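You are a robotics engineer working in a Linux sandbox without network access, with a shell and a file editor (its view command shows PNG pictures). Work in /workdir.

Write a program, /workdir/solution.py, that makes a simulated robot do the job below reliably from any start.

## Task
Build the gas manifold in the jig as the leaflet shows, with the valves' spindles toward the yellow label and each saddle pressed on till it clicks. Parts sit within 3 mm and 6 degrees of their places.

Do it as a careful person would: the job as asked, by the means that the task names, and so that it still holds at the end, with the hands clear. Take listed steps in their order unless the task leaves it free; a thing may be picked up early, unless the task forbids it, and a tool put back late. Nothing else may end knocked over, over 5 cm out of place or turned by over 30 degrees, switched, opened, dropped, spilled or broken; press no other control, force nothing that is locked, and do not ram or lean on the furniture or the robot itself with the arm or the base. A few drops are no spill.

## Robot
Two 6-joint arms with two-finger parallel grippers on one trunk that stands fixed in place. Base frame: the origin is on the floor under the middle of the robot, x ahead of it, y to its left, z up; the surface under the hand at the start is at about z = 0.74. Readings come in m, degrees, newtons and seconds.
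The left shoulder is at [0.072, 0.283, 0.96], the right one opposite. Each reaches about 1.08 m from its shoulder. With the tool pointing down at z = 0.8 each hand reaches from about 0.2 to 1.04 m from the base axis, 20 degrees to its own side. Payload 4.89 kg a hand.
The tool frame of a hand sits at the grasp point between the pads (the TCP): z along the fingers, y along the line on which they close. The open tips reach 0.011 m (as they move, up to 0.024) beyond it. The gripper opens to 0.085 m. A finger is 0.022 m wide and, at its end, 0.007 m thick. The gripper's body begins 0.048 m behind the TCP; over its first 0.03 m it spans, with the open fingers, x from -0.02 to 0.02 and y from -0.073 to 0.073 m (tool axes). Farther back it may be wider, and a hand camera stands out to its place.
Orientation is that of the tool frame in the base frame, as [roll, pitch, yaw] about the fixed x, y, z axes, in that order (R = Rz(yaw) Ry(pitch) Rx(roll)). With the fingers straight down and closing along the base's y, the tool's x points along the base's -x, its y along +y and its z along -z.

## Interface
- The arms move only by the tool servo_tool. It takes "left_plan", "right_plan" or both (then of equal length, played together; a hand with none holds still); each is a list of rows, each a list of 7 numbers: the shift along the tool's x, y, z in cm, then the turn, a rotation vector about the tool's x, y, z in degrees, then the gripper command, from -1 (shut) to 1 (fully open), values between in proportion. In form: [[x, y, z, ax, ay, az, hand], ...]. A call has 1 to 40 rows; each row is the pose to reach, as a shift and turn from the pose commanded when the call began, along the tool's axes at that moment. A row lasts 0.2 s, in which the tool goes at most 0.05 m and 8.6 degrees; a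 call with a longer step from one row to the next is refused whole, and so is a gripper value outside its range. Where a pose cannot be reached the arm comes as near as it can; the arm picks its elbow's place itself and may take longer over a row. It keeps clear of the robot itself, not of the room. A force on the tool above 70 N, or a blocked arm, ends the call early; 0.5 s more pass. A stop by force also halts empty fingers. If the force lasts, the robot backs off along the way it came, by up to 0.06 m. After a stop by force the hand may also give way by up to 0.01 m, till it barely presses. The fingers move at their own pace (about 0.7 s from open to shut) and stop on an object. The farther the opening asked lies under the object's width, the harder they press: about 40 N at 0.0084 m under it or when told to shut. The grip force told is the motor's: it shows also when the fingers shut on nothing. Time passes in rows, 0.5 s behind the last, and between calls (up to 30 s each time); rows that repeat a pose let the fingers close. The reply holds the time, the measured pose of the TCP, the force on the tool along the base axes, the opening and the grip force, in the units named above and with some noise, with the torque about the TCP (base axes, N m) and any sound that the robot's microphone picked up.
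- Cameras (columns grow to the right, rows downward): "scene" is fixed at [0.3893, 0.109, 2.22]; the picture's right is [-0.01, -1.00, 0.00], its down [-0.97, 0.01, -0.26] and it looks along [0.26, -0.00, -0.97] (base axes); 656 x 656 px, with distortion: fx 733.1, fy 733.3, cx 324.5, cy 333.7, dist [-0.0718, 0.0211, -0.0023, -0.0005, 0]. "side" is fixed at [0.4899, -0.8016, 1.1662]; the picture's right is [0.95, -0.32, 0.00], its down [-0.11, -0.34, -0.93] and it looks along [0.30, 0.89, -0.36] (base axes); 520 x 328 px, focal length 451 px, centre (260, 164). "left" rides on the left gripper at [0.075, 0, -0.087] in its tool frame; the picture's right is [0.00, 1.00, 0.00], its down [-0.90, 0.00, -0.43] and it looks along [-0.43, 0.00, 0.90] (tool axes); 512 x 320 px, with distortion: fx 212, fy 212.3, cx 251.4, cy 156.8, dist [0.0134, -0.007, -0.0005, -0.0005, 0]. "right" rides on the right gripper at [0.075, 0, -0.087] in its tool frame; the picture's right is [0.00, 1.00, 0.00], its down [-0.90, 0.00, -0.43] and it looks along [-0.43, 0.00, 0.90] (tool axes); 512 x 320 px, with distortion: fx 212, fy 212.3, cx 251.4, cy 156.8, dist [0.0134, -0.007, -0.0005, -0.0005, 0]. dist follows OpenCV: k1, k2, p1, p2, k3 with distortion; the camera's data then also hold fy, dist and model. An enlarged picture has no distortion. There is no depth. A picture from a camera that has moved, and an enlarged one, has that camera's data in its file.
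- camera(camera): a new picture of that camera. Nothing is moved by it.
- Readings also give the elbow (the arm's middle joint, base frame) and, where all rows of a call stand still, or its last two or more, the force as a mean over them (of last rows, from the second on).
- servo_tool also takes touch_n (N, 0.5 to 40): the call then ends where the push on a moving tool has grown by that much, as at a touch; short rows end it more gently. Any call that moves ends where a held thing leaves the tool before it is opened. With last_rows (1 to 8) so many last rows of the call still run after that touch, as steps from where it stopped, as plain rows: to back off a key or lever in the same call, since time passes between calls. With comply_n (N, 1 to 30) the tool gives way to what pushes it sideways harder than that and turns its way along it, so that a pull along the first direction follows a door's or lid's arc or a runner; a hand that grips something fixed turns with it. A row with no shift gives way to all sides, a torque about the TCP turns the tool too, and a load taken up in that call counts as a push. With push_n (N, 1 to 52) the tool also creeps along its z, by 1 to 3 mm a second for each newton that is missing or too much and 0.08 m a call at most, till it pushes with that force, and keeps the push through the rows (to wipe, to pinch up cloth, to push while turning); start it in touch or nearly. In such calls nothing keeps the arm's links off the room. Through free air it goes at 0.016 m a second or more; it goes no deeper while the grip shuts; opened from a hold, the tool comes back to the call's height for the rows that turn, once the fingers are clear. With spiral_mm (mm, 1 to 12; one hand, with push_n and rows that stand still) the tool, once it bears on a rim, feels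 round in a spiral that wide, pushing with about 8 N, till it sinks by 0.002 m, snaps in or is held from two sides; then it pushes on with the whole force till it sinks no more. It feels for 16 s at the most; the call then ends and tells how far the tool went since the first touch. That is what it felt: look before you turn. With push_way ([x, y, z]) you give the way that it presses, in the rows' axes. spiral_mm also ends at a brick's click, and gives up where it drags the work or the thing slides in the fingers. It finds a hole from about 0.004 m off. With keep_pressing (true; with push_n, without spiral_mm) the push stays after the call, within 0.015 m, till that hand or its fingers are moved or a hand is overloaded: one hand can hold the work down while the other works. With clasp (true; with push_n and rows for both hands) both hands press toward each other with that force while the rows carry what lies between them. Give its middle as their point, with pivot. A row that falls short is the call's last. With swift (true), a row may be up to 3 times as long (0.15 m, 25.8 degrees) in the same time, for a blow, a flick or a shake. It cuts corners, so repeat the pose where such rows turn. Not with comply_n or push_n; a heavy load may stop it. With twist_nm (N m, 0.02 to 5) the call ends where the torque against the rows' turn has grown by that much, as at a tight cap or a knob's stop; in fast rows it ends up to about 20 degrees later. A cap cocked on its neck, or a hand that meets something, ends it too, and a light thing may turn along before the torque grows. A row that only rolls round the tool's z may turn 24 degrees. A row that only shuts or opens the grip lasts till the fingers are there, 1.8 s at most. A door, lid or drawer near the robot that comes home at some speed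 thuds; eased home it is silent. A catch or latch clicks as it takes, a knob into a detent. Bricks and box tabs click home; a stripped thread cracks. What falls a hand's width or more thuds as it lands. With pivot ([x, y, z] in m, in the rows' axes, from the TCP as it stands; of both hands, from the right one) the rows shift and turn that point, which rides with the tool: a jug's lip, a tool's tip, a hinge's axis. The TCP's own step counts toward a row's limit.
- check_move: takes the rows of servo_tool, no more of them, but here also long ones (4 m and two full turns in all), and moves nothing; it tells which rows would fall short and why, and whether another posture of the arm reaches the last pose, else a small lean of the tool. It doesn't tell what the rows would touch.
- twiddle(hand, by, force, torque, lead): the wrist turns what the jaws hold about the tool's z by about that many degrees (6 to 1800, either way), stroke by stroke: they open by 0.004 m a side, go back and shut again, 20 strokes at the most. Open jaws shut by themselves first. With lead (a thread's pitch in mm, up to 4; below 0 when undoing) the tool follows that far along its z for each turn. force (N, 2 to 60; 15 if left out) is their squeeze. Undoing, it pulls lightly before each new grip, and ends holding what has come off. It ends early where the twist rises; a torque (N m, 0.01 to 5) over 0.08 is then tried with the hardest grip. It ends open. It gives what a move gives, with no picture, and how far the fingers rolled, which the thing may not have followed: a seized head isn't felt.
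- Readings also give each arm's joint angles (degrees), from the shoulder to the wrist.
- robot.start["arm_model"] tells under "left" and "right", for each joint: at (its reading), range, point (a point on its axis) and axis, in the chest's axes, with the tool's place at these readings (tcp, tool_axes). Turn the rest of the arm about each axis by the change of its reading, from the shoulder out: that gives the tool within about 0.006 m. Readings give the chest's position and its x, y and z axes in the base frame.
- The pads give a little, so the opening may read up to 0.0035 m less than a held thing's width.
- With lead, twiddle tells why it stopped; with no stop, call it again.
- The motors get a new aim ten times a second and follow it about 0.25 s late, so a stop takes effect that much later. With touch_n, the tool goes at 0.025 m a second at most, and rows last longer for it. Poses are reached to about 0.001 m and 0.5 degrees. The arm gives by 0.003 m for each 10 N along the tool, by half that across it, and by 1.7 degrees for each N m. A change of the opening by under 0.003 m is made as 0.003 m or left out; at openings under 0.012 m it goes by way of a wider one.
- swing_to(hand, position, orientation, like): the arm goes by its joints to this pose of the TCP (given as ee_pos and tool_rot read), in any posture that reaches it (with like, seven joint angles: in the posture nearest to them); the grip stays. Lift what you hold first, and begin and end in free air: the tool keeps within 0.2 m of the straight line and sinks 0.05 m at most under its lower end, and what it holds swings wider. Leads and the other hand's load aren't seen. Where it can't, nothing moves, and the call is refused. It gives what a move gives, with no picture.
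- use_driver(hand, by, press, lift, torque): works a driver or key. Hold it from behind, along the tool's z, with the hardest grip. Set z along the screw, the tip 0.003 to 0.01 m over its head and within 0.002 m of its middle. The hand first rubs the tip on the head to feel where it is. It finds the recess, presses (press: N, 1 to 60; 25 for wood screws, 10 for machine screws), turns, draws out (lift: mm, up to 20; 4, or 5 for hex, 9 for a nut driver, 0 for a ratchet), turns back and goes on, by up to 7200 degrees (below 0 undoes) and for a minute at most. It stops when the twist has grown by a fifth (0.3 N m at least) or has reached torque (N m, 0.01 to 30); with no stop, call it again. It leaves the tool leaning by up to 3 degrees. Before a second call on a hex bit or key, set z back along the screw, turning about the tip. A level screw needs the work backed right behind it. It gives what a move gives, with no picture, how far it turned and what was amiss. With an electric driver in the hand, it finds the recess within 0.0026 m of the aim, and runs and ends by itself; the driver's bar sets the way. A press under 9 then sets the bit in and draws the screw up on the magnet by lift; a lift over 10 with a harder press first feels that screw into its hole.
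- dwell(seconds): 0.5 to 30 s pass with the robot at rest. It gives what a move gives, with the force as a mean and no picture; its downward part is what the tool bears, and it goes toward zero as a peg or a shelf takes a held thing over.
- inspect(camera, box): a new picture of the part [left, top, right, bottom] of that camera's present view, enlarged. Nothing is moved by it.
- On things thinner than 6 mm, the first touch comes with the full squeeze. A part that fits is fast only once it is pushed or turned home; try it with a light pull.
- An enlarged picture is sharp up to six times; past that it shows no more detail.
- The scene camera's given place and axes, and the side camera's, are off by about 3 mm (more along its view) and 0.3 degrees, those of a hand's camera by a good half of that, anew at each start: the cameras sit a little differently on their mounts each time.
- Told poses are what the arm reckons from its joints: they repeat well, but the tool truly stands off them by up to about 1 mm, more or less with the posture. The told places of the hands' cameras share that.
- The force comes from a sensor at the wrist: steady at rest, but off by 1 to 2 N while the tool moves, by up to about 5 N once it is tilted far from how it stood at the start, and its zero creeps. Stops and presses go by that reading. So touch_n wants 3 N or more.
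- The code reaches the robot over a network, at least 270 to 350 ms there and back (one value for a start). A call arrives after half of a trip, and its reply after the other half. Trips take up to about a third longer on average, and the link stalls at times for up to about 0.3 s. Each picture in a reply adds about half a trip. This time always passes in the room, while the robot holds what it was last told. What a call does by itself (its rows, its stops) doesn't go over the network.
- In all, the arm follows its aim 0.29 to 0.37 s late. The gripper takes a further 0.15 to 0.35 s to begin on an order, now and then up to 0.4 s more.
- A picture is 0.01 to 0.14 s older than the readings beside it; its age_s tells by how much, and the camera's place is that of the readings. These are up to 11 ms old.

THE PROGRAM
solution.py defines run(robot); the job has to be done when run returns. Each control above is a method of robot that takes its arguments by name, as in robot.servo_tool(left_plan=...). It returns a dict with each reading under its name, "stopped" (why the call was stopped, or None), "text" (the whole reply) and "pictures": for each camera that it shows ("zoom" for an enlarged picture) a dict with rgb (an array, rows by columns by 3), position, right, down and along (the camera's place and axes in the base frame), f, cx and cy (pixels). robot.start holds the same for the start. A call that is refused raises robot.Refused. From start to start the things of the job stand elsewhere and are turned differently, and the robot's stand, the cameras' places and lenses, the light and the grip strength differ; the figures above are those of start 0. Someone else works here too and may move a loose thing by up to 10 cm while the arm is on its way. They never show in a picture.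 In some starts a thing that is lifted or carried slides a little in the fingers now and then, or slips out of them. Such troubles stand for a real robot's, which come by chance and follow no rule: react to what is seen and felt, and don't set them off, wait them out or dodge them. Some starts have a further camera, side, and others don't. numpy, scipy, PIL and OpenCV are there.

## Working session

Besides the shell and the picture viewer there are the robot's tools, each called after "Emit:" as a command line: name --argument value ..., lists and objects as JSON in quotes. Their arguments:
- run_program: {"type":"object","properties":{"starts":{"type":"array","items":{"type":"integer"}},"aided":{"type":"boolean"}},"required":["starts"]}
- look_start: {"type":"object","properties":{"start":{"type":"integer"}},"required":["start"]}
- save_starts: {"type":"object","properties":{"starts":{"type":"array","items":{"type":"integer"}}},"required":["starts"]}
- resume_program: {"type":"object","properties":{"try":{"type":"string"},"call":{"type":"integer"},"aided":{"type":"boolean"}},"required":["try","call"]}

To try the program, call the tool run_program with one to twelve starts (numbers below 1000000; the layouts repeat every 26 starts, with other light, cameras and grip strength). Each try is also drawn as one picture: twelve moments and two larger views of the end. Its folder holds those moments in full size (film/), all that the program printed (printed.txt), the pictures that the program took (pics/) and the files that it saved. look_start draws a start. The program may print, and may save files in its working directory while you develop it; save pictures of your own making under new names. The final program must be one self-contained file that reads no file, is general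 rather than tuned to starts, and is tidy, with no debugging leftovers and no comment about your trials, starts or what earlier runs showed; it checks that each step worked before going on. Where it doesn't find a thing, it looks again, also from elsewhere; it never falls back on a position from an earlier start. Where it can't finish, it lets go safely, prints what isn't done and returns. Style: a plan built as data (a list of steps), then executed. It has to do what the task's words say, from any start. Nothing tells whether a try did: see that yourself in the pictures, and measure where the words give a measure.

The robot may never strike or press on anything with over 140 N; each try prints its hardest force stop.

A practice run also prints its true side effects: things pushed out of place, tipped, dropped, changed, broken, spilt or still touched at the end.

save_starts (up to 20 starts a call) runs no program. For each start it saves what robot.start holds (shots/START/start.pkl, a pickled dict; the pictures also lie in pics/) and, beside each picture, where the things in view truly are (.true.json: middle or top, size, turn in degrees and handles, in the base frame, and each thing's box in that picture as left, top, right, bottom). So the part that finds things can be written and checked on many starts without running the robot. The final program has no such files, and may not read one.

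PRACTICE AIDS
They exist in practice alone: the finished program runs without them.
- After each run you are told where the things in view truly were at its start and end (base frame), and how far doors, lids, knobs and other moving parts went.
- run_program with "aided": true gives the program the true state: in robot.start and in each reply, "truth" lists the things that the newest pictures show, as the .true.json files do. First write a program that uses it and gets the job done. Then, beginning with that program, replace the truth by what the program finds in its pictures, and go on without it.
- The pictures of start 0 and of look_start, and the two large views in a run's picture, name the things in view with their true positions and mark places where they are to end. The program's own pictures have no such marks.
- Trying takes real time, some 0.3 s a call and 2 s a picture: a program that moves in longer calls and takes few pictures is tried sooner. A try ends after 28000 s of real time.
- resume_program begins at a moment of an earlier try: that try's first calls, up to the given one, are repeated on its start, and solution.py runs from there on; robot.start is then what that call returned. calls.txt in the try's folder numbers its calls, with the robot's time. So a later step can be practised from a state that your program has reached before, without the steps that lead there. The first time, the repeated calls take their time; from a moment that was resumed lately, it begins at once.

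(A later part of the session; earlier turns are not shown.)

View /workdir/v/a.png

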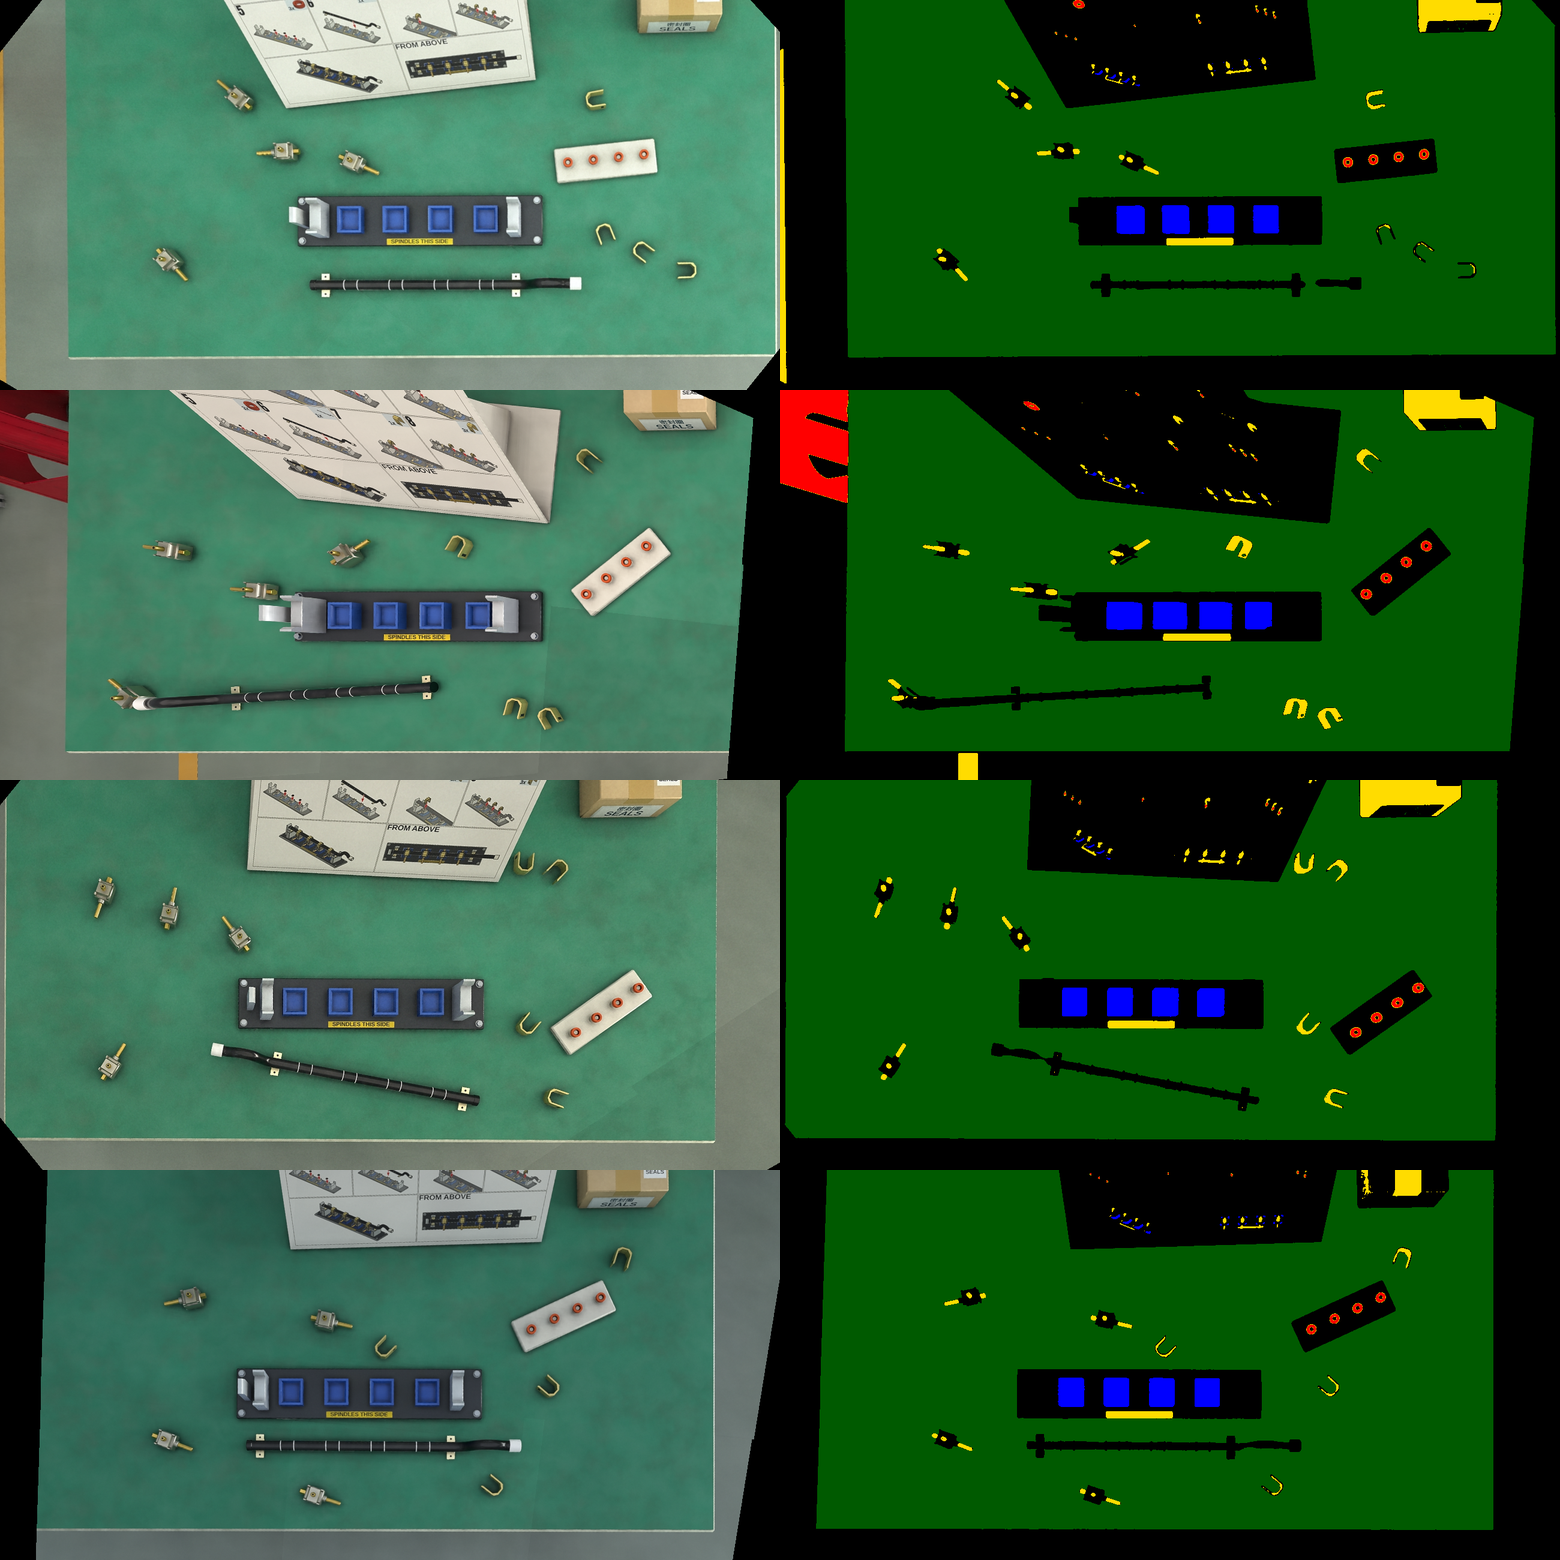

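```bash
cd /workdir; ls; ls dev runs; cat dev/base0.py
```

```text
dev
mont.py
pics
runs
shots
solution.py
start0
v
dev:
P1.json
P2.json
P3.json
base0.py
e1.py
e2.py
e3.py
fit0.py
m1.py
m2.py
m3.py
m4.py
show.py
t1.py
t2.py
t3.py
t4.py

runs:
002_start0
003_start0
005_start0
006_start0
007_start1
007_start12
007_start6
007_start8
import numpy as np, cv2, pickle
from scipy.spatial.transform import Rotation as Rot
rad=np.radians; deg=np.degrees
def unit(v): v=np.asarray(v,float); return v/np.linalg.norm(v)
def pose(R=None,p=(0,0,0)):
    T=np.eye(4); T[:3,3]=p
    if R is not None: T[:3,:3]=R
    return T
def rx(a): return Rot.from_euler('x',a,degrees=True).as_matrix()
def ry(a): return Rot.from_euler('y',a,degrees=True).as_matrix()
def rz(a): return Rot.from_euler('z',a,degrees=True).as_matrix()
inv=np.linalg.inv
DOWN=np.diag([-1.,1,-1])
SIDE={'left':1,'right':-1}
def ik(hand,T):
    s=SIDE[hand]; B=np.array([0.06,0.42*s,0.96]); z=T[:3,2]
    P=T[:3,3]-0.242*z-B
    r=np.hypot(P[0],P[1])
    psi=np.arctan2(P[1],P[0])+s*np.arcsin(0.134/r)
    u=np.array([np.cos(psi),np.sin(psi),0]); v=np.array([-u[1],u[0],0])
    w=unit(np.cross(z,v))
    W=P-0.1*w; a,b=W@u,W[2]
    c=(a*a+b*b-0.425**2-0.392**2)/(2*0.425*0.392)
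    if abs(c)>1: return None
    q4=np.arccos(c); q2=np.arctan2(a,b)-np.arctan2(0.392*np.sin(q4),0.425+0.392*c)
    q5=q2+q4+np.arctan2(w[2],w@u)
    q6=np.pi/2+s*np.arcsin(z@v)
    x=T[:3,0]
    q7=-s*np.arctan2(np.cross(-w,x)@z,-w@x)
    return deg([-s*psi,q2,0,q4,q5,q6,q7])
def cam_matrix(p):
    R=np.stack([p['right'],p['down'],p['along']],1); U,_,V=np.linalg.svd(R)
    return pose(U@V,p['position'])
def project(p,X):
    C=inv(cam_matrix(p)); Y=np.asarray(X)@C[:3,:3].T+C[:3,3]
    K=np.array([[p['f'],0,p['cx']],[0,p.get('fy',p['f']),p['cy']],[0,0,1]])
    return cv2.projectPoints(Y.reshape(-1,3),np.zeros(3),np.zeros(3),K,np.array(p.get('dist',np.zeros(5)),float))[0].reshape(-1,2)
def rays(p,uv):
    K=np.array([[p['f'],0,p['cx']],[0,p.get('fy',p['f']),p['cy']],[0,0,1]])
    n=cv2.undistortPoints(np.asarray(uv,float).reshape(-1,1,2),K,np.array(p.get('dist',np.zeros(5)),float)).reshape(-1,2)
    return np.c_[n,np.ones(len(n))]@cam_matrix(p)[:3,:3].T
def onplane(p,uv,z):
    d=rays(p,uv); return p['position']+d*((z-p['position'][2])/d[:,2])[:,None]
CAM=pose(np.array([[0,1,0],[-np.cos(rad(25.5)),0,-np.sin(rad(25.5))],[-np.sin(rad(25.5)),0,np.cos(rad(25.5))]]).T,[0.075,0,-0.087])
class Bot:
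    def __init__(s,robot):
        s.r=robot; s.last=robot.start; s.grip={'left':1.,'right':1.}; s.shots=[]
        s.cmd={h:s.meas(h) for h in SIDE}
    def meas(s,h):
        return pose(Rot.from_euler('xyz',s.last[h+'_tool_rot'],degrees=True).as_matrix(),s.last[h+'_ee_pos'])
    def rows(s,h,Ts,grip=None,**kw):
        if grip is not None: s.grip[h]=grip
        for i in range(0,len(Ts),20):
            B=inv(s.cmd[h]); rows=[]
            for T in Ts[i:i+20]:
                D=B@T; rows.append([*(D[:3,3]*100),*Rot.from_matrix(D[:3,:3]).as_rotvec(degrees=True),s.grip[h]])
            s.last=s.r.servo_tool(**{h+'_plan':rows},**kw)
            s.cmd[h]=T
            if s.last['stopped']:
                print('stopped',s.last['stopped']); s.cmd[h]=s.meas(h); break
        return s.last
    def line(s,h,T,grip=None,step=0.045,hold=1,**kw):
        A=s.cmd[h]; rv=Rot.from_matrix(A[:3,:3].T@T[:3,:3]).as_rotvec()
        n=int(max(np.linalg.norm(T[:3,3]-A[:3,3])/step,deg(np.linalg.norm(rv))/8))+1
        Ts=[pose(A[:3,:3]@Rot.from_rotvec(rv*t).as_matrix(),A[:3,3]+(T[:3,3]-A[:3,3])*t) for t in np.arange(1,n+1)/n]
        return s.rows(h,Ts+[T]*hold,grip,**kw)
    def err(s,h):
        D=inv(s.cmd[h])@s.meas(h); return np.round(D[:3,3]*1000,2),np.round(Rot.from_matrix(D[:3,:3]).as_rotvec(degrees=True),2)
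    def zoom(s,cam,box,name):
        p=s.r.inspect(camera=cam,box=box)['pictures']['zoom']; p['name']=name
        if cam in SIDE: p['tool']=s.meas(cam); p['width']=s.last[cam+'_gripper_width']
        p['cam']=cam
        s.shots.append(p); return p
    def save(s):
        pickle.dump(s.shots,open('shots.pkl','wb'))
def look_pose(X,R,d):
    C=R@CAM[:3,:3]; return pose(R,np.asarray(X)-d*C[:,2]-R@CAM[:3,3])
def fk(hand,q):
    s=SIDE[hand]; q1,q2,_,q4,q5,q6,q7=rad(q); B=np.array([0.06,0.42*s,0.96]); Z=np.array([0,0,1.])
    psi=-s*q1; u=np.array([np.cos(psi),np.sin(psi),0]); v=np.array([-u[1],u[0],0])
    E=B+0.425*(np.sin(q2)*u+np.cos(q2)*Z); W=E+0.392*(np.sin(q2+q4)*u+np.cos(q2+q4)*Z)
    f=q5-q2-q4; w=np.cos(f)*u+np.sin(f)*Z; n=np.sin(f)*u-np.cos(f)*Z
    P=W+0.1*w-0.134*s*v; b=s*(q6-np.pi/2); z=np.cos(b)*n+np.sin(b)*v
    x=Rot.from_rotvec(-s*q7*z).apply(-w)
    return pose(np.stack([x,np.cross(z,x),z],1),P+0.242*z)
def jline(b,h,T,hold=1,grip=None):
    q0=ik(h,b.cmd[h]); q1=ik(h,T); n=1
    while True:
        Ts=[fk(h,q0+(q1-q0)*t) for t in np.arange(n+1)/n]
        if all(np.linalg.norm((inv(A)@B)[:3,3])<0.046 and Rot.from_matrix((inv(A)@B)[:3,:3]).magnitude()<rad(8.2) for A,B in zip(Ts,Ts[1:])): break
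        n+=1
    return b.rows(h,Ts[1:]+[T]*hold,grip)
```

```bash
cd /workdir; cat dev/fit0.py; cat dev/m1.py; cat dev/P3.json; cat dev/t4.py; cat dev/show.py; cat mont.py
```

```text
import sys; sys.path.insert(0,'/workdir/dev'); sys.path.insert(0,'/workdir')
from base0 import *
from scipy.spatial import ConvexHull
from scipy.ndimage import gaussian_filter1d
import itertools
def box(x,y,z): return np.array(list(itertools.product(x,y,z)),float)
def pm(a): return (-a,a)
def lathe(axis,rings,at=(0,0),n=24,phase=0):
    a=np.arange(n)*2*np.pi/n+phase
    P=np.concatenate([np.c_[np.full(n,h),at[0]+r*np.cos(a),at[1]+r*np.sin(a)] for h,r in rings])
    return P[:,{'x':[0,1,2],'y':[1,0,2],'z':[1,2,0]}[axis]]
def prism(axis,span,poly):
    P=np.array([(h,*p) for h in span for p in poly],float)
    return P[:,{'x':[0,1,2],'y':[1,0,2],'z':[1,2,0]}[axis]]
class Shape:
    def __init__(s,solids):
        s.V=np.concatenate(solids)/1000; s.planes=[]; E=[];N=[];I=[];o=0
        for k,P in enumerate(solids):
            h=ConvexHull(P/1000); s.planes.append(np.unique(h.equations.round(7),axis=0))
            for f,(tri,nb) in enumerate(zip(h.simplices,h.neighbors)):
                for c in range(3):
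                    g=nb[c]
                    if g>f and h.equations[f,:3]@h.equations[g,:3]<0.9999:
                        E.append(o+np.delete(tri,c)); N.append([h.equations[f,:3],h.equations[g,:3]]); I.append(k)
            o+=len(P)
        s.E=np.array(E); s.N=np.array(N); s.I=np.array(I); s.sharp=(s.N[:,0]*s.N[:,1]).sum(1)<0.9
    def hidden(s,X,eye):
        hid=np.zeros(len(X),bool); D=eye-X; D/=np.linalg.norm(D,axis=1)[:,None]
        for H in s.planes:
            a=X@H[:,:3].T+H[:,3]+2e-5; b=D@H[:,:3].T+1e-12; t=-a/b
            hid|=np.maximum(np.where(b<0,t,0).max(1),0)<np.where(b>0,t,9).min(1)
        return hid
    def outline(s,eye,step):
        A,B=s.V[s.E[:,0]],s.V[s.E[:,1]]
        front=np.einsum('ekj,ej->ek',s.N,eye-A)>0
        sil=front[:,0]!=front[:,1]
        e=np.flatnonzero(sil|(front[:,0]&s.sharp)); L=np.linalg.norm(B-A,axis=1)[e]; c=np.cumsum(L)
        u=np.arange(step/2,c[-1],step); k=np.searchsorted(c,u); t=1-(c[k]-u)/L[k]; e=e[k]
        X=A[e]+(B-A)[e]*t[:,None]; ok=~s.hidden(X,eye)
        return e[ok],t[ok]
def proj(p,C,X):
    Y=(X-C[:3,3])@C[:3,:3]; return Y[:,:2]/Y[:,2:]*p['f']+[p['cx'],p['cy']]
def peaks(img,uv,n,reach):
    s=np.arange(-reach-3,reach+4); tg=n[:,::-1]*[1,-1]
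    prof=sum(cv2.remap(img,(uv[:,None]+n[:,None]*s[None,:,None]+k*tg[:,None]).astype(np.float32),None,cv2.INTER_LINEAR,borderMode=cv2.BORDER_REPLICATE) for k in(-2,0,2))/3
    g=np.linalg.norm(gaussian_filter1d(prof,1.0,axis=1,order=1),axis=2)[:,2:-2]
    a,b,c=g[:,:-2],g[:,1:-1],g[:,2:]
    pk=(b>a)&(b>=c)&(b>2.5)
    return s[3:-3]+np.where(pk,0.5*(a-c)/(a-2*b+c-1e-9),0),pk*b/(b+10)
def xf(T,X): return X@T[:3,:3].T+T[:3,3]
def delta(v): return pose(Rot.from_rotvec(v[3:],degrees=True).as_matrix(),np.array(v[:3])/1000)
def fs(p,P): return dict(p,f=p['f']*(1+P.get(p['cam']+'f',0)/100))
def bundle(items,P,free,sigmas=(8,5,3,2,1.5,1,1),out=None,prior={}):
    """items: (pic, model(P)->solids, place(P)->T); P has cam params left0..5 right0..5"""
    def cam(p,P): return cam_matrix(p)@delta([P.get(p['cam']+str(i),0) for i in range(6)])
    P=dict(P); P0=dict(P)
    for sg in sigmas:
        rowsJ=[];obs=[];draw=[]
        cache={}
        def verts(m,k):
            if (m,k) not in cache:
                Q=dict(P)
                if k: Q[k]=Q.get(k,0)+0.02
                cache[m,k]=np.concatenate(m(Q))/1000
            return cache[m,k]
        shapes={m:Shape(m(P)) for m in set(i[1] for i in items)}
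        for p,m,pl in items:
            sh=shapes[m]; C=cam(p,P); T=pl(P); eye=xf(inv(T),C[:3,3])
            e,t=sh.outline(eye,max(0.0004,4*np.linalg.norm(eye)/p['f']))
            def pts(V): return V[sh.E[e,0]]*(1-t[:,None])+V[sh.E[e,1]]*t[:,None]
            X=pts(sh.V); D=sh.V[sh.E[e,1]]-sh.V[sh.E[e,0]]
            uv=proj(fs(p,P),C,xf(T,X)); tg=proj(fs(p,P),C,xf(T,X+D*1e-3))-uv; n=tg[:,::-1]*[1,-1]; n/=np.linalg.norm(n,axis=1)[:,None]+1e-12
            H,W=p['rgb'].shape[:2]; ok=(uv>4).all(1)&(uv<[W-5,H-5]).all(1)
            e,t,uv,n=e[ok],t[ok],uv[ok],n[ok]
            J=[]
            for k in free:
                Q=dict(P); Q[k]=Q.get(k,0)+0.02
                J.append(((proj(fs(p,Q),cam(p,Q),xf(pl(Q),pts(verts(m,k))))-uv)*n).sum(1)/0.02)
            rowsJ.append(np.array(J).T.reshape(len(uv),-1)); obs.append(peaks(p['rgb'].astype(np.float32),uv,n,int(3*sg)+2)); draw.append((p,uv))
        J=np.concatenate(rowsJ); S=np.concatenate([o[0] for o in obs]); G=np.concatenate([o[1] for o in obs]); d=np.zeros(len(free))
        lam=np.array([1/prior.get(k,3.)**2 for k in free])*10; off=np.array([P.get(k,0)-P0.get(k,0) for k in free])
        for it in range(12):
            w=G*np.exp(-0.5*((S-(J@d)[:,None])/sg)**2); sw=w.sum(1); tgt=(w*S).sum(1)/(sw+1e-9); Wt=sw/(sw+0.15)
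            Hs=J.T@(J*Wt[:,None])+np.diag(lam); d=np.linalg.solve(Hs,J.T@(Wt*tgt)-lam*off)
        for k,v in zip(free,d): P[k]=P.get(k,0)+v
    sd=np.sqrt(np.diag(inv(Hs)))*2
    print('match',(Wt>0.5).mean().round(2),' '.join('%s=%.2f%s'%(k,P[k],'(%.1f)'%s if s>0.15 else '') for k,s in zip(free,sd)))
    if out:
        from mont import mont
        ims={}
        for p,uv in draw:
            im=ims.setdefault(p['name'],p['rgb'].copy())
            for u,v in uv.round().astype(int): im[v,u]=(255,0,255)
        mont(list(ims.values()),out,3)
    return P
def placer(n,z=None): return lambda P: pose(rz(P[n+'a']),[P[n+'x']/1000,P[n+'y']/1000,P['table']/1000])
from fit0 import *
import json
S={p['name']:p for r in('005','006') for p in pickle.load(open(f'/workdir/runs/{r}_start0/shots.pkl','rb'))}
def valve(P):
    g=lambda k:P[k]
    s=[np.r_[box(pm(g('bx')),pm(g('by')-1),(1,g('bz')-1)),box(pm(g('bx')-1),pm(g('by')),(1,g('bz')-1)),box(pm(g('bx')-1),pm(g('by')-1),(0,g('bz')))],
       prism('x',pm(g('ox')),[(-g('oy'),g('bz')),(g('oy'),g('bz')),(g('oy'),g('oz1')),(-g('oy'),g('oz1')),(g('oy2'),g('oz')),(-g('oy2'),g('oz'))]),
       lathe('z',[(g('oz'),g('sr')),(g('sz1'),g('sr')),(g('sz'),g('sr2'))]),lathe('z',[(g('sz')-1,g('hr')),(g('sz')+0.05,g('hr'))]),
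       lathe('y',[(-g('by'),g('cr')),(-g('cy'),g('cr'))],(0,g('az'))),lathe('y',[(-g('cy'),g('pr')),(-g('spy'),g('pr'))],(0,g('az'))),
       lathe('y',[(g('by'),g('nr')),(g('ny'),g('nr'))],(0,g('az')),6)]
    for a in(-1,1):
        for b in(-1,1):
            s.append(prism('y',(b*g('ey0'),b*g('ey1')),[(a*g('ex0'),g('bz')),(a*g('ex1'),g('bz')),(a*g('ex1'),g('ez')),(a*g('ex2'),g('ez')),(a*g('ex0'),g('ez1'))]))
    return s
VP=dict(bx=13,by=15,bz=20,ox=12,oy=10,oz1=23,oy2=8.4,oz=26,sr=4.3,sz1=33,sz=36,sr2=3,hr=2.1,cr=5.5,cy=21,az=13,pr=3.25,spy=46,nr=4.9,ny=24,ey0=10,ey1=14,ex0=9,ex1=13,ez=26,ex2=11.5,ez1=22)
def jig(P):
    g=lambda k:P[k]
    s=[box(pm(g('Lx')),pm(g('Ly')),(0,g('Lz')))]
    for c in np.array([-1.5,-.5,.5,1.5])*75:
        s.append(box((c-g('Nx'),c+g('Nx')),pm(g('Ny')),(g('Lz'),g('Nf'))))
        for a in(-1,1):
            w=lambda o:[(a*o,g('Nf')),(a*o,g('Nz')),(a*(o-g('Nt')),g('Nz')),(a*(o-g('Nw')),g('Nc')),(a*(o-g('Nw')),g('Nf'))]
            s.append(prism('x',(c-g('Nx'),c+g('Nx')),w(g('Ny'))))
            s.append(prism('y',pm(g('Ny')),[(c+u,v) for u,v in w(g('Nx'))]))
    for a in(-1,1):
        sp=(a*g('Px')-g('Pw'),a*g('Px')+g('Pw'))
        s.append(box(sp,pm(g('Py')),(g('Lz'),g('Pz'))))
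        for b in(-1,1):
            s.append(prism('x',sp,[(b*g('Py'),g('Pz')),(b*g('Py'),g('Pt')),(b*g('Py2'),g('Pt')),(b*g('Py1'),g('Pc')),(b*g('Py1'),g('Pz'))]))
    s.append(prism('y',pm(g('Sy')),[(-g('Sx0'),g('Lz')),(-g('Sx1'),g('Lz')),(-g('Sx1'),g('Sz')),(-g('Sx2'),g('Sz')),(-g('Sx0'),g('Sc'))]))
    return s
JP=dict(Lx=204,Ly=41,Lz=8,Nx=19.8,Ny=21.9,Nf=15,Nz=24,Nt=3.5,Nw=6,Nc=20,Px=160,Pw=9,Py=28.5,Pz=44,Pt=60,Py2=25,Py1=20.6,Pc=53,Sy=12,Sx0=181,Sx1=191,Sz=69,Sx2=187,Sc=62)
if __name__=='__main__':
    P=dict(table=740,va=63,vx=717,vy=386.5,ja=-90,jx=829.5,jy=98,**VP,**JP)
    IV=[(S[n],valve,placer('v')) for n in S if n.startswith(('valve_63','valve_-27','valve_-117'))]
    IJ=[(S[n],jig,placer('j')) for n in S if n.startswith(('nest','stop')) and n not in('nest_0_-25.5','nest_-90_20','nest_70_10','stop_0_-25.5','stop_-90_20','stop_70_10')]
    L=['left%d'%i for i in range(6)]; pr={'left%d'%i:(2 if i<3 else 0.2) for i in range(6)}
    P=bundle(IV+IJ,P,L+['va','vx','vy','ja','jx','jy'],sigmas=(10,8,6,4,3,2),prior=pr)
    P=bundle(IV+IJ,P,L+['va','vx','vy','ja','jx','jy','table']+[k for k in VP if k not in('sz',)]+list(JP),sigmas=(5,4,3,2,1.5,1),prior=pr)
    bundle(IV+IJ[:2]+IJ[-3:],P,['va'],sigmas=(1,),out='/workdir/v/a.png')
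    json.dump(P,open('/workdir/dev/P1.json','w'))
{"table": 740.2815022246219, "va": 63.033313048074405, "vx": 716.9841361169251, "vy": 386.24778136407855, "ja": -89.98228746672628, "jx": 829.4643307131271, "jy": 98.41915930705606, "bx": 13.02511198225817, "by": 14.649816065068125, "bz": 19.997732599596066, "ox": 11.03332879679259, "oy": 10.004661876755808, "oz1": 24.45014083637091, "oy2": 8.288130646462815, "oz": 26.071635791145315, "sr": 4.027907532526045, "sz1": 33.49256028375714, "sz": 36, "sr2": 2.9220444255860873, "hr": 1.9936421779276277, "cr": 5.2741099320467635, "cy": 20.639082507706693, "az": 14.055775231905653, "pr": 3.1895735406441412, "py": 15.87884204825439, "nr": 4.8169651264622315, "ny": 23.61446460106785, "ey0": 9.47588803544567, "ey1": 13.514641984380068, "ex0": 8.627131790526432, "ex1": 12.530031003801227, "ez": 26.040554584300974, "ex2": 10.943897340488824, "ez1": 22.287443796778824, "Lx": 204.55255493853218, "Ly": 40.43673658595652, "Lz": 8.368401814529426, "Nx": 19.755375168221892, "Ny": 21.613498777025896, "Nf": 24.154146650060056, "Nz": 24.09608358074584, "Nt": 5.125970025553746, "Nw": 6.661905960829601, "Nc": 22.901724999707746, "Px": 160.1160875997423, "Pw": 8.980564946683275, "Py": 27.907605576963675, "Pz": 43.97929915993415, "Pt": 59.0788606774115, "Py2": 24.598944245969136, "Py1": 20.644376748590265, "Pc": 53.224141656279784, "Sy": 11.993034915275539, "Sx0": 180.77108375862582, "Sx1": 190.8475000831518, "Sz": 67.8108229090378, "Sx2": 184.77565740859535, "Sc": 62.92209409881166, "left0": 0.21851378712472325, "left1": 0.5002286428044281, "left2": 3.9789590562664054, "left3": 0.020154110340628632, "left4": 0.1770970098406643, "left5": -0.15195215810020765, "do0": 13.029439453295913, "do": 12.626056699921323, "dz1": 21.895200649730487, "do2": 12.029829112214037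, "dz2": 26.003010942644206, "do3": 5.989643112287285, "dz3": 30.668728524555256, "di0": 10.488035732787738, "dc": 2.4717843460501254, "di": 10.57800174757878, "iz1": 21.871912714056172, "di2": 4.654193135439328, "iz2": 28.539158438656848, "dt": 11.916785124379583, "dw": 7.997103721493384, "wx": 4.016870560398265, "wz0": 3.4092687004607893, "wz1": 7.908731897189241, "ri": 4.832915022942373, "ro": 7.546526275750927, "r0": 19.85857087849026, "r1": 24.847949285831955, "pz": 11.096807388297238, "pe": 179.61124342064218, "per": 8.927404867974037, "pe2": 170.9003491216532, "pR": 8.116892596153457, "c0": 251.87374720714075, "c1": 269.5935166212905, "cR": 10.050445266274567, "cz": 35.02159581787337, "b0": 10.342673880331514, "b1": 11.573459729420987, "f0": 160, "f1": 159.96900250922565, "fw": 6.578594429069912, "fl": 19.503014519757937, "ft": 2.2158498758895737, "fr": 1.5878642123847655, "fh": 14.453569523106179, "sa": 118.4541907215767, "sx": 681.8681406918068, "sy": -209.38055512623447, "ra": 0, "rx": 920.7435143112251, "ry": -354.65590421779496, "pa": 77.87978733285595, "px": 687.7345052396181, "right0": -0.9707268028047095, "right1": 0.8599550649963899, "right2": 6.187091518744265, "right3": 0.20516132302778217, "right4": 0.24295980203129122, "right5": -0.16245260795859867, "scene0": -6.5487685133417, "scene1": -3.014497788185592, "scene2": -4.737043948794796, "scene3": -0.16107654302274832, "scene4": 0.08716283958287263, "scene5": -0.09732370163208935}import sys; sys.path.insert(0,'/workdir/dev'); sys.path.insert(0,'/workdir')
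from fit0 import *
from mont import mont
from t3 import tri
ims=[]
for s in (1,6,8,12):
    S=pickle.load(open(f'runs/007_start{s}/shots.pkl','rb'))
    X,Y=np.meshgrid(np.arange(1.2,0.55,-0.001),np.arange(0.7,-0.6,-0.001),indexing='ij'); W=np.stack([X,Y,X*0+0.75],-1)
    M=np.zeros(X.shape+(3,),np.uint8)
    for p in S:
        if p['name'].startswith('tile'):
            uv=proj(p,cam_matrix(p),W.reshape(-1,3)).reshape(*X.shape,2).astype(np.float32); ok=((uv>0)&(uv<655)).all(-1)
            M[ok]=cv2.remap(p['rgb'],uv,None,cv2.INTER_LINEAR)[ok]
    print(s,[round(p['f']) for p in S], np.median(M[200:550,200:1100].reshape(-1,3),0))
    f=cv2.GaussianBlur(M.astype(np.float32),(0,0),0.7); R,G,B=f.transpose(2,0,1); T=R+G+B+20
    out=np.zeros_like(M); out[((G-R)/T>0.06)&(G>B)]=(0,90,0); out[((R-B)/T>0.11)]=(255,220,0); out[(R-G)/T>0.15]=(255,0,0); out[(B-np.maximum(R,G))/T>0.1]=(0,0,255)
    ims+= [M,out]
mont(ims,'v/a.png',2,780)
import sys,pickle; sys.path.insert(0,'/workdir')
from mont import mont
S=pickle.load(open(sys.argv[1],'rb'))
sel=[p for p in S if any(p['name'].startswith(n) for n in sys.argv[4:])]
print([(p['name'],round(p['f'])) for p in sel])
mont([p['rgb'] for p in sel],sys.argv[2],int(sys.argv[3]))
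import sys
from PIL import Image
def mont(files,out,cols=2,w=None):
    ims=[Image.open(f).convert('RGB') if isinstance(f,str) else Image.fromarray(f) for f in files]
    if w: ims=[i.resize((w,int(i.height*w/i.width)),Image.LANCZOS) for i in ims]
    W=max(i.width for i in ims);H=max(i.height for i in ims)
    rows=(len(ims)+cols-1)//cols
    m=Image.new('RGB',(W*cols,H*rows))
    for k,i in enumerate(ims): m.paste(i,((k%cols)*W,(k//cols)*H))
    m.save(out)
if __name__=='__main__':
    mont(sys.argv[4:],sys.argv[1],int(sys.argv[2]),int(sys.argv[3]) or None)
```

View /workdir/start0/pics/000_scene.png

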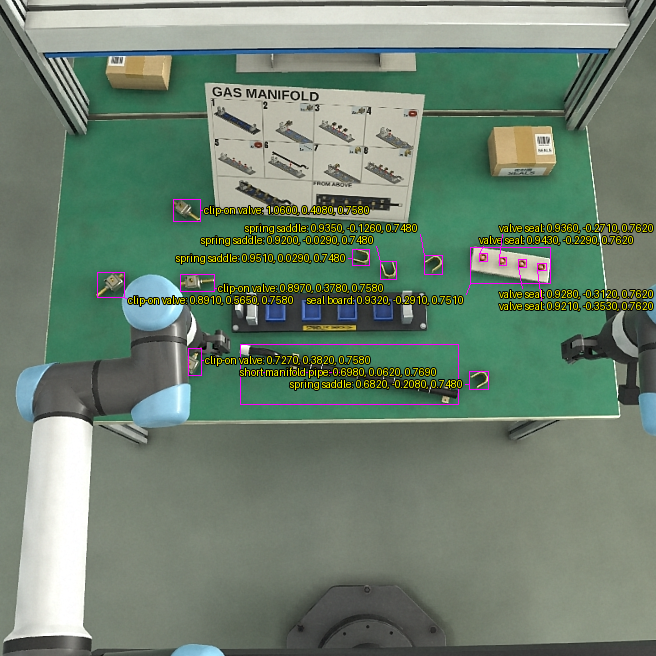

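View /workdir/start0/pics/000_side.png

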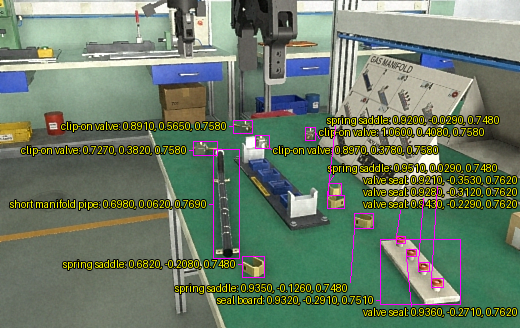

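```bash
cd /workdir; ls runs/003_start0/pics runs/002_start0/pics v; python3 -c "
import json;d=json.load(open('shots/0/pics/000_scene.true.json'));print(json.dumps(d)[:3500])"; ls shots/0/pics; cat dev/m2.py
```

```text
runs/002_start0/pics:
000_left.json
000_left.png
000_right.json
000_right.png
000_scene.json
000_scene.png
000_side.json
000_side.png
001_zoom.json
001_zoom.png

runs/003_start0/pics:
000_left.json
000_left.png
000_right.json
000_right.png
000_scene.json
000_scene.png
000_side.json
000_side.png
001_zoom.json
001_zoom.png
002_zoom.json
002_zoom.png
003_zoom.json
003_zoom.png
004_zoom.json
004_zoom.png
005_zoom.json
005_zoom.png
006_zoom.json
006_zoom.png
007_zoom.json
007_zoom.png
008_zoom.json
008_zoom.png
010_zoom.json
010_zoom.png
011_zoom.json
011_zoom.png
012_zoom.json
012_zoom.png
013_zoom.json
013_zoom.png
014_zoom.json
014_zoom.png
015_zoom.json
015_zoom.png
016_zoom.json
016_zoom.png
018_zoom.json
018_zoom.png
019_zoom.json
019_zoom.png
020_zoom.json
020_zoom.png
021_zoom.json
021_zoom.png
022_zoom.json
022_zoom.png

v:
a.png
b.png
c.png
{"time_s": 0.0, "things": [{"name": "short manifold pipe", "centre": [0.698, 0.062, 0.769], "size": [0.45, 0.04, 0.06], "yaw": 78.0, "tilt": 0, "foot_top_z": [0.739, 0.799], "box": [240, 344, 458, 404]}, {"name": "clip-on valve", "centre": [1.06, 0.408, 0.758], "size": [0.026, 0.07, 0.036], "yaw": -36.0, "tilt": 0, "foot_top_z": [0.74, 0.776], "box": [173, 199, 200, 221]}, {"name": "valve seal", "centre": [0.943, -0.229, 0.762], "size": [0.016, 0.015, 0.005], "yaw": -100.0, "tilt": 0, "foot_top_z": [0.76, 0.765], "box": [479, 253, 487, 261]}, {"name": "clip-on valve", "centre": [0.727, 0.382, 0.758], "size": [0.026, 0.07, 0.036], "yaw": 63.0, "tilt": 0, "foot_top_z": [0.74, 0.776], "box": [188, 348, 201, 375]},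 {"name": "valve seal", "centre": [0.936, -0.271, 0.762], "size": [0.016, 0.015, 0.005], "yaw": -100.0, "tilt": 0, "foot_top_z": [0.76, 0.765], "box": [499, 257, 506, 265]}, {"name": "clip-on valve", "centre": [0.891, 0.565, 0.758], "size": [0.026, 0.07, 0.036], "yaw": -138.0, "tilt": 0, "foot_top_z": [0.74, 0.776], "box": [97, 272, 124, 297]}, {"name": "valve seal", "centre": [0.928, -0.312, 0.762], "size": [0.016, 0.015, 0.005], "yaw": -100.0, "tilt": 0, "foot_top_z": [0.76, 0.765], "box": [518, 259, 526, 267]}, {"name": "clip-on valve", "centre": [0.897, 0.378, 0.758], "size": [0.026, 0.07, 0.036], "yaw": 7.0, "tilt": 0, "foot_top_z": [0.74, 0.776], "box": [180, 274, 214, 291]}, {"name": "valve seal", "centre": [0.921, -0.353, 0.762], "size": [0.016, 0.015, 0.005], "yaw": -100.0, "tilt": 0, "foot_top_z": [0.76, 0.765], "box": [537, 263, 546, 270]}, {"name": "spring saddle", "centre": [0.682, -0.208, 0.748], "size": [0.016, 0.026, 0.031], "yaw": 107.0, "tilt": 90, "foot_top_z": [0.74, 0.756], "box": [469, 371, 488, 389]}, {"name": "spring saddle", "centre": [0.951, 0.029, 0.748], "size": [0.016, 0.026, 0.031], "yaw": 62.0, "tilt": 90, "foot_top_z": [0.74, 0.756], "box": [352, 249, 369, 265]}, {"name": "spring saddle", "centre": [0.92, -0.029, 0.748], "size": [0.016, 0.026, 0.031], "yaw": 4.0, "tilt": 90, "foot_top_z": [0.74, 0.756], "box": [380, 261, 396, 279]}, {"name": "spring saddle", "centre": [0.935, -0.126, 0.748], "size": [0.016, 0.026, 0.031], "yaw": 115.0, "tilt": 90, "foot_top_z": [0.74, 0.756], "box": [424, 255, 442, 274]}, {"name": "seal board", "centre": [0.932, -0.291, 0.751], "size": [0.168, 0.056, 0.022], "yaw": -100.0, "tilt": 0, "foot_top_z": [0.74, 0.762], "box": [470, 247, 550, 283]}]}
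000_left.json
000_left.png
000_left.true.json
000_right.json
000_right.png
000_right.true.json
000_scene.json
000_scene.png
000_scene.true.json
000_side.json
000_side.png
000_side.true.json
from m1 import *
P=json.load(open('P1.json'))
def saddle(P):
    g=lambda k:P[k]
    o=[(g('do0'),0),(g('do'),g('dz1')),(g('do2'),g('dz2')),(g('do3'),g('dz3'))]
    i=[(g('di0'),g('dc')),(g('di'),g('iz1')),(g('di2'),g('iz2'))]
    s=[]
    for a in(-1,1):
        m=lambda L:[(a*u,v) for u,v in L]
        s.append(prism('x',pm(g('dw')),m([o[0],o[1],i[1],i[0],(g('dt'),0)])))
        s.append(prism('x',pm(g('dw')),m([o[1],o[2],o[3],i[2],i[1]])))
        s.append(box(pm(g('wx')),(a*(g('do0')-0.3),a*(g('do0')+0.06)),(g('wz0'),g('wz1'))))
    s.append(prism('x',pm(g('dw')),[o[3],i[2],(-i[2][0],i[2][1]),(-o[3][0],o[3][1])]))
    return s
SP=dict(do0=13.2,do=13,dz1=22.5,do2=12.3,dz2=27.1,do3=6.1,dz3=31.6,di0=10.7,dc=2.4,di=10.2,iz1=22.1,di2=4.6,iz2=29.1,dt=12.1,dw=8,wx=4,wz0=3.5,wz1=8.3)
def lying(P): return pose(rz(P['sa']),[P['sx']/1000,P['sy']/1000,P['table']/1000+0.008])@pose(ry(-90))@pose(None,[0,0,-0.0158])
def seal(P):
    s=[];n=24
    for k in range(n):
        s.append(np.array([(r*np.cos(a),r*np.sin(a),z) for a in(k*2*np.pi/n,(k+1)*2*np.pi/n) for r in(P['ri'],P['ro']) for z in (P['r0'],P['r1'])]))
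    return s
RP=dict(ri=4.4,ro=7.6,r0=20,r1=25)
def pipe(P):
    g=lambda k:P[k]
    at=(0,g('pz'))
    s=[lathe('x',[(-g('pe'),g('per')),(-g('pe2'),g('per'))],at),lathe('x',[(-g('pe2'),g('pR')),(165,g('pR'))],at),lathe('x',[(g('c0'),g('cR')),(g('c1'),g('cR'))],(0,g('cz')))]
    for c in np.array([-1.5,-.5,.5,1.5])*75:
        for a in(-1,1): s.append(lathe('x',[(c+a*g('b0'),g('pR')+0.08),(c+a*g('b1'),g('pR')+0.08)],at))
    for x in(-g('f0'),g('f1')):
        s.append(box((x-g('fw'),x+g('fw')),pm(g('fl')),(0,g('ft'))))
        for a in(-1,1): s.append(lathe('z',[(g('ft')-1,g('fr')),(g('ft')+0.05,g('fr'))],(x,a*g('fh'))))
    return s
PP=dict(pz=11,pe=180,per=8.9,pe2=171.5,pR=8.3,c0=252,c1=271,cR=10.5,cz=35,b0=10,b1=11.5,f0=160,f1=160,fw=6.7,fl=20,ft=2,fr=1.7,fh=14.8)
if __name__=='__main__':
    P.update(SP);P.update(RP);P.update(PP); P.update(sa=119,sx=681.6,sy=-208.8,ra=0,rx=920.7,ry=-354.3,pa=78,px=688,py=16.2,table=740)
    IS=[(S[n],saddle,lying) for n in S if n.startswith('sad')]
    IR=[(S[n],seal,placer('r')) for n in S if n.startswith('seal')]
    S6={p['name']:p for p in pickle.load(open(f'/workdir/runs/006_start0/shots.pkl','rb'))}
    IP=[(S[n],pipe,placer('p')) for n in S if n.startswith('pipeR')]+[(S6[n],pipe,placer('p')) for n in S6 if n.startswith('pipe')]
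    IJ=[(S[n],jig,placer('j')) for n in S if n.startswith('post')]
    L=['right%d'%i for i in range(6)]; pr={'right%d'%i:(2 if i<3 else 0.2) for i in range(6)}
    f=L+['sa','sx','sy','rx','ry','pa','px','py','jx','jy']
    P=bundle(IS+IR+IP+IJ,P,f,sigmas=(10,8,6,4,3,2),prior=pr)
    P=bundle(IS+IR+IP+IJ,P,f+['table']+list(SP)+list(RP)+[k for k in PP if k!='f0'],sigmas=(5,4,3,2,1.5,1),prior=pr)
    bundle(IS[:2]+IR[1:]+IP[:1]+IP[3:6]+IJ[:2],P,['sa'],sigmas=(1,),out='/workdir/v/a.png')
    json.dump(P,open('/workdir/dev/P2.json','w'))
    T=inv(placer('p')(P)); 
    for n,uvs in [('pipeL_-12_35',[(1130-1040,116),(1170-1040,120),(1200-1040,144),(1230-1040,182),(1260-1040,199),(1290-1040,199),(1320-1040,190),(1350-1040,176)])]:
        p=S6[n]; d=rays(p,uvs)@T[:3,:3].T; o=xf(T,p['position']); print(((o+d*(-o[1]/d[:,1:2]))*1000).round(1)[:,[0,2]].tolist())
```

```bash
cd /workdir; python3 mont.py v/a.png 4 400 runs/003_start0/pics/00[1-8]_zoom.png runs/003_start0/pics/01[0-6]_zoom.png runs/002_start0/pics/001_zoom.png
```

```text
(no output)
```

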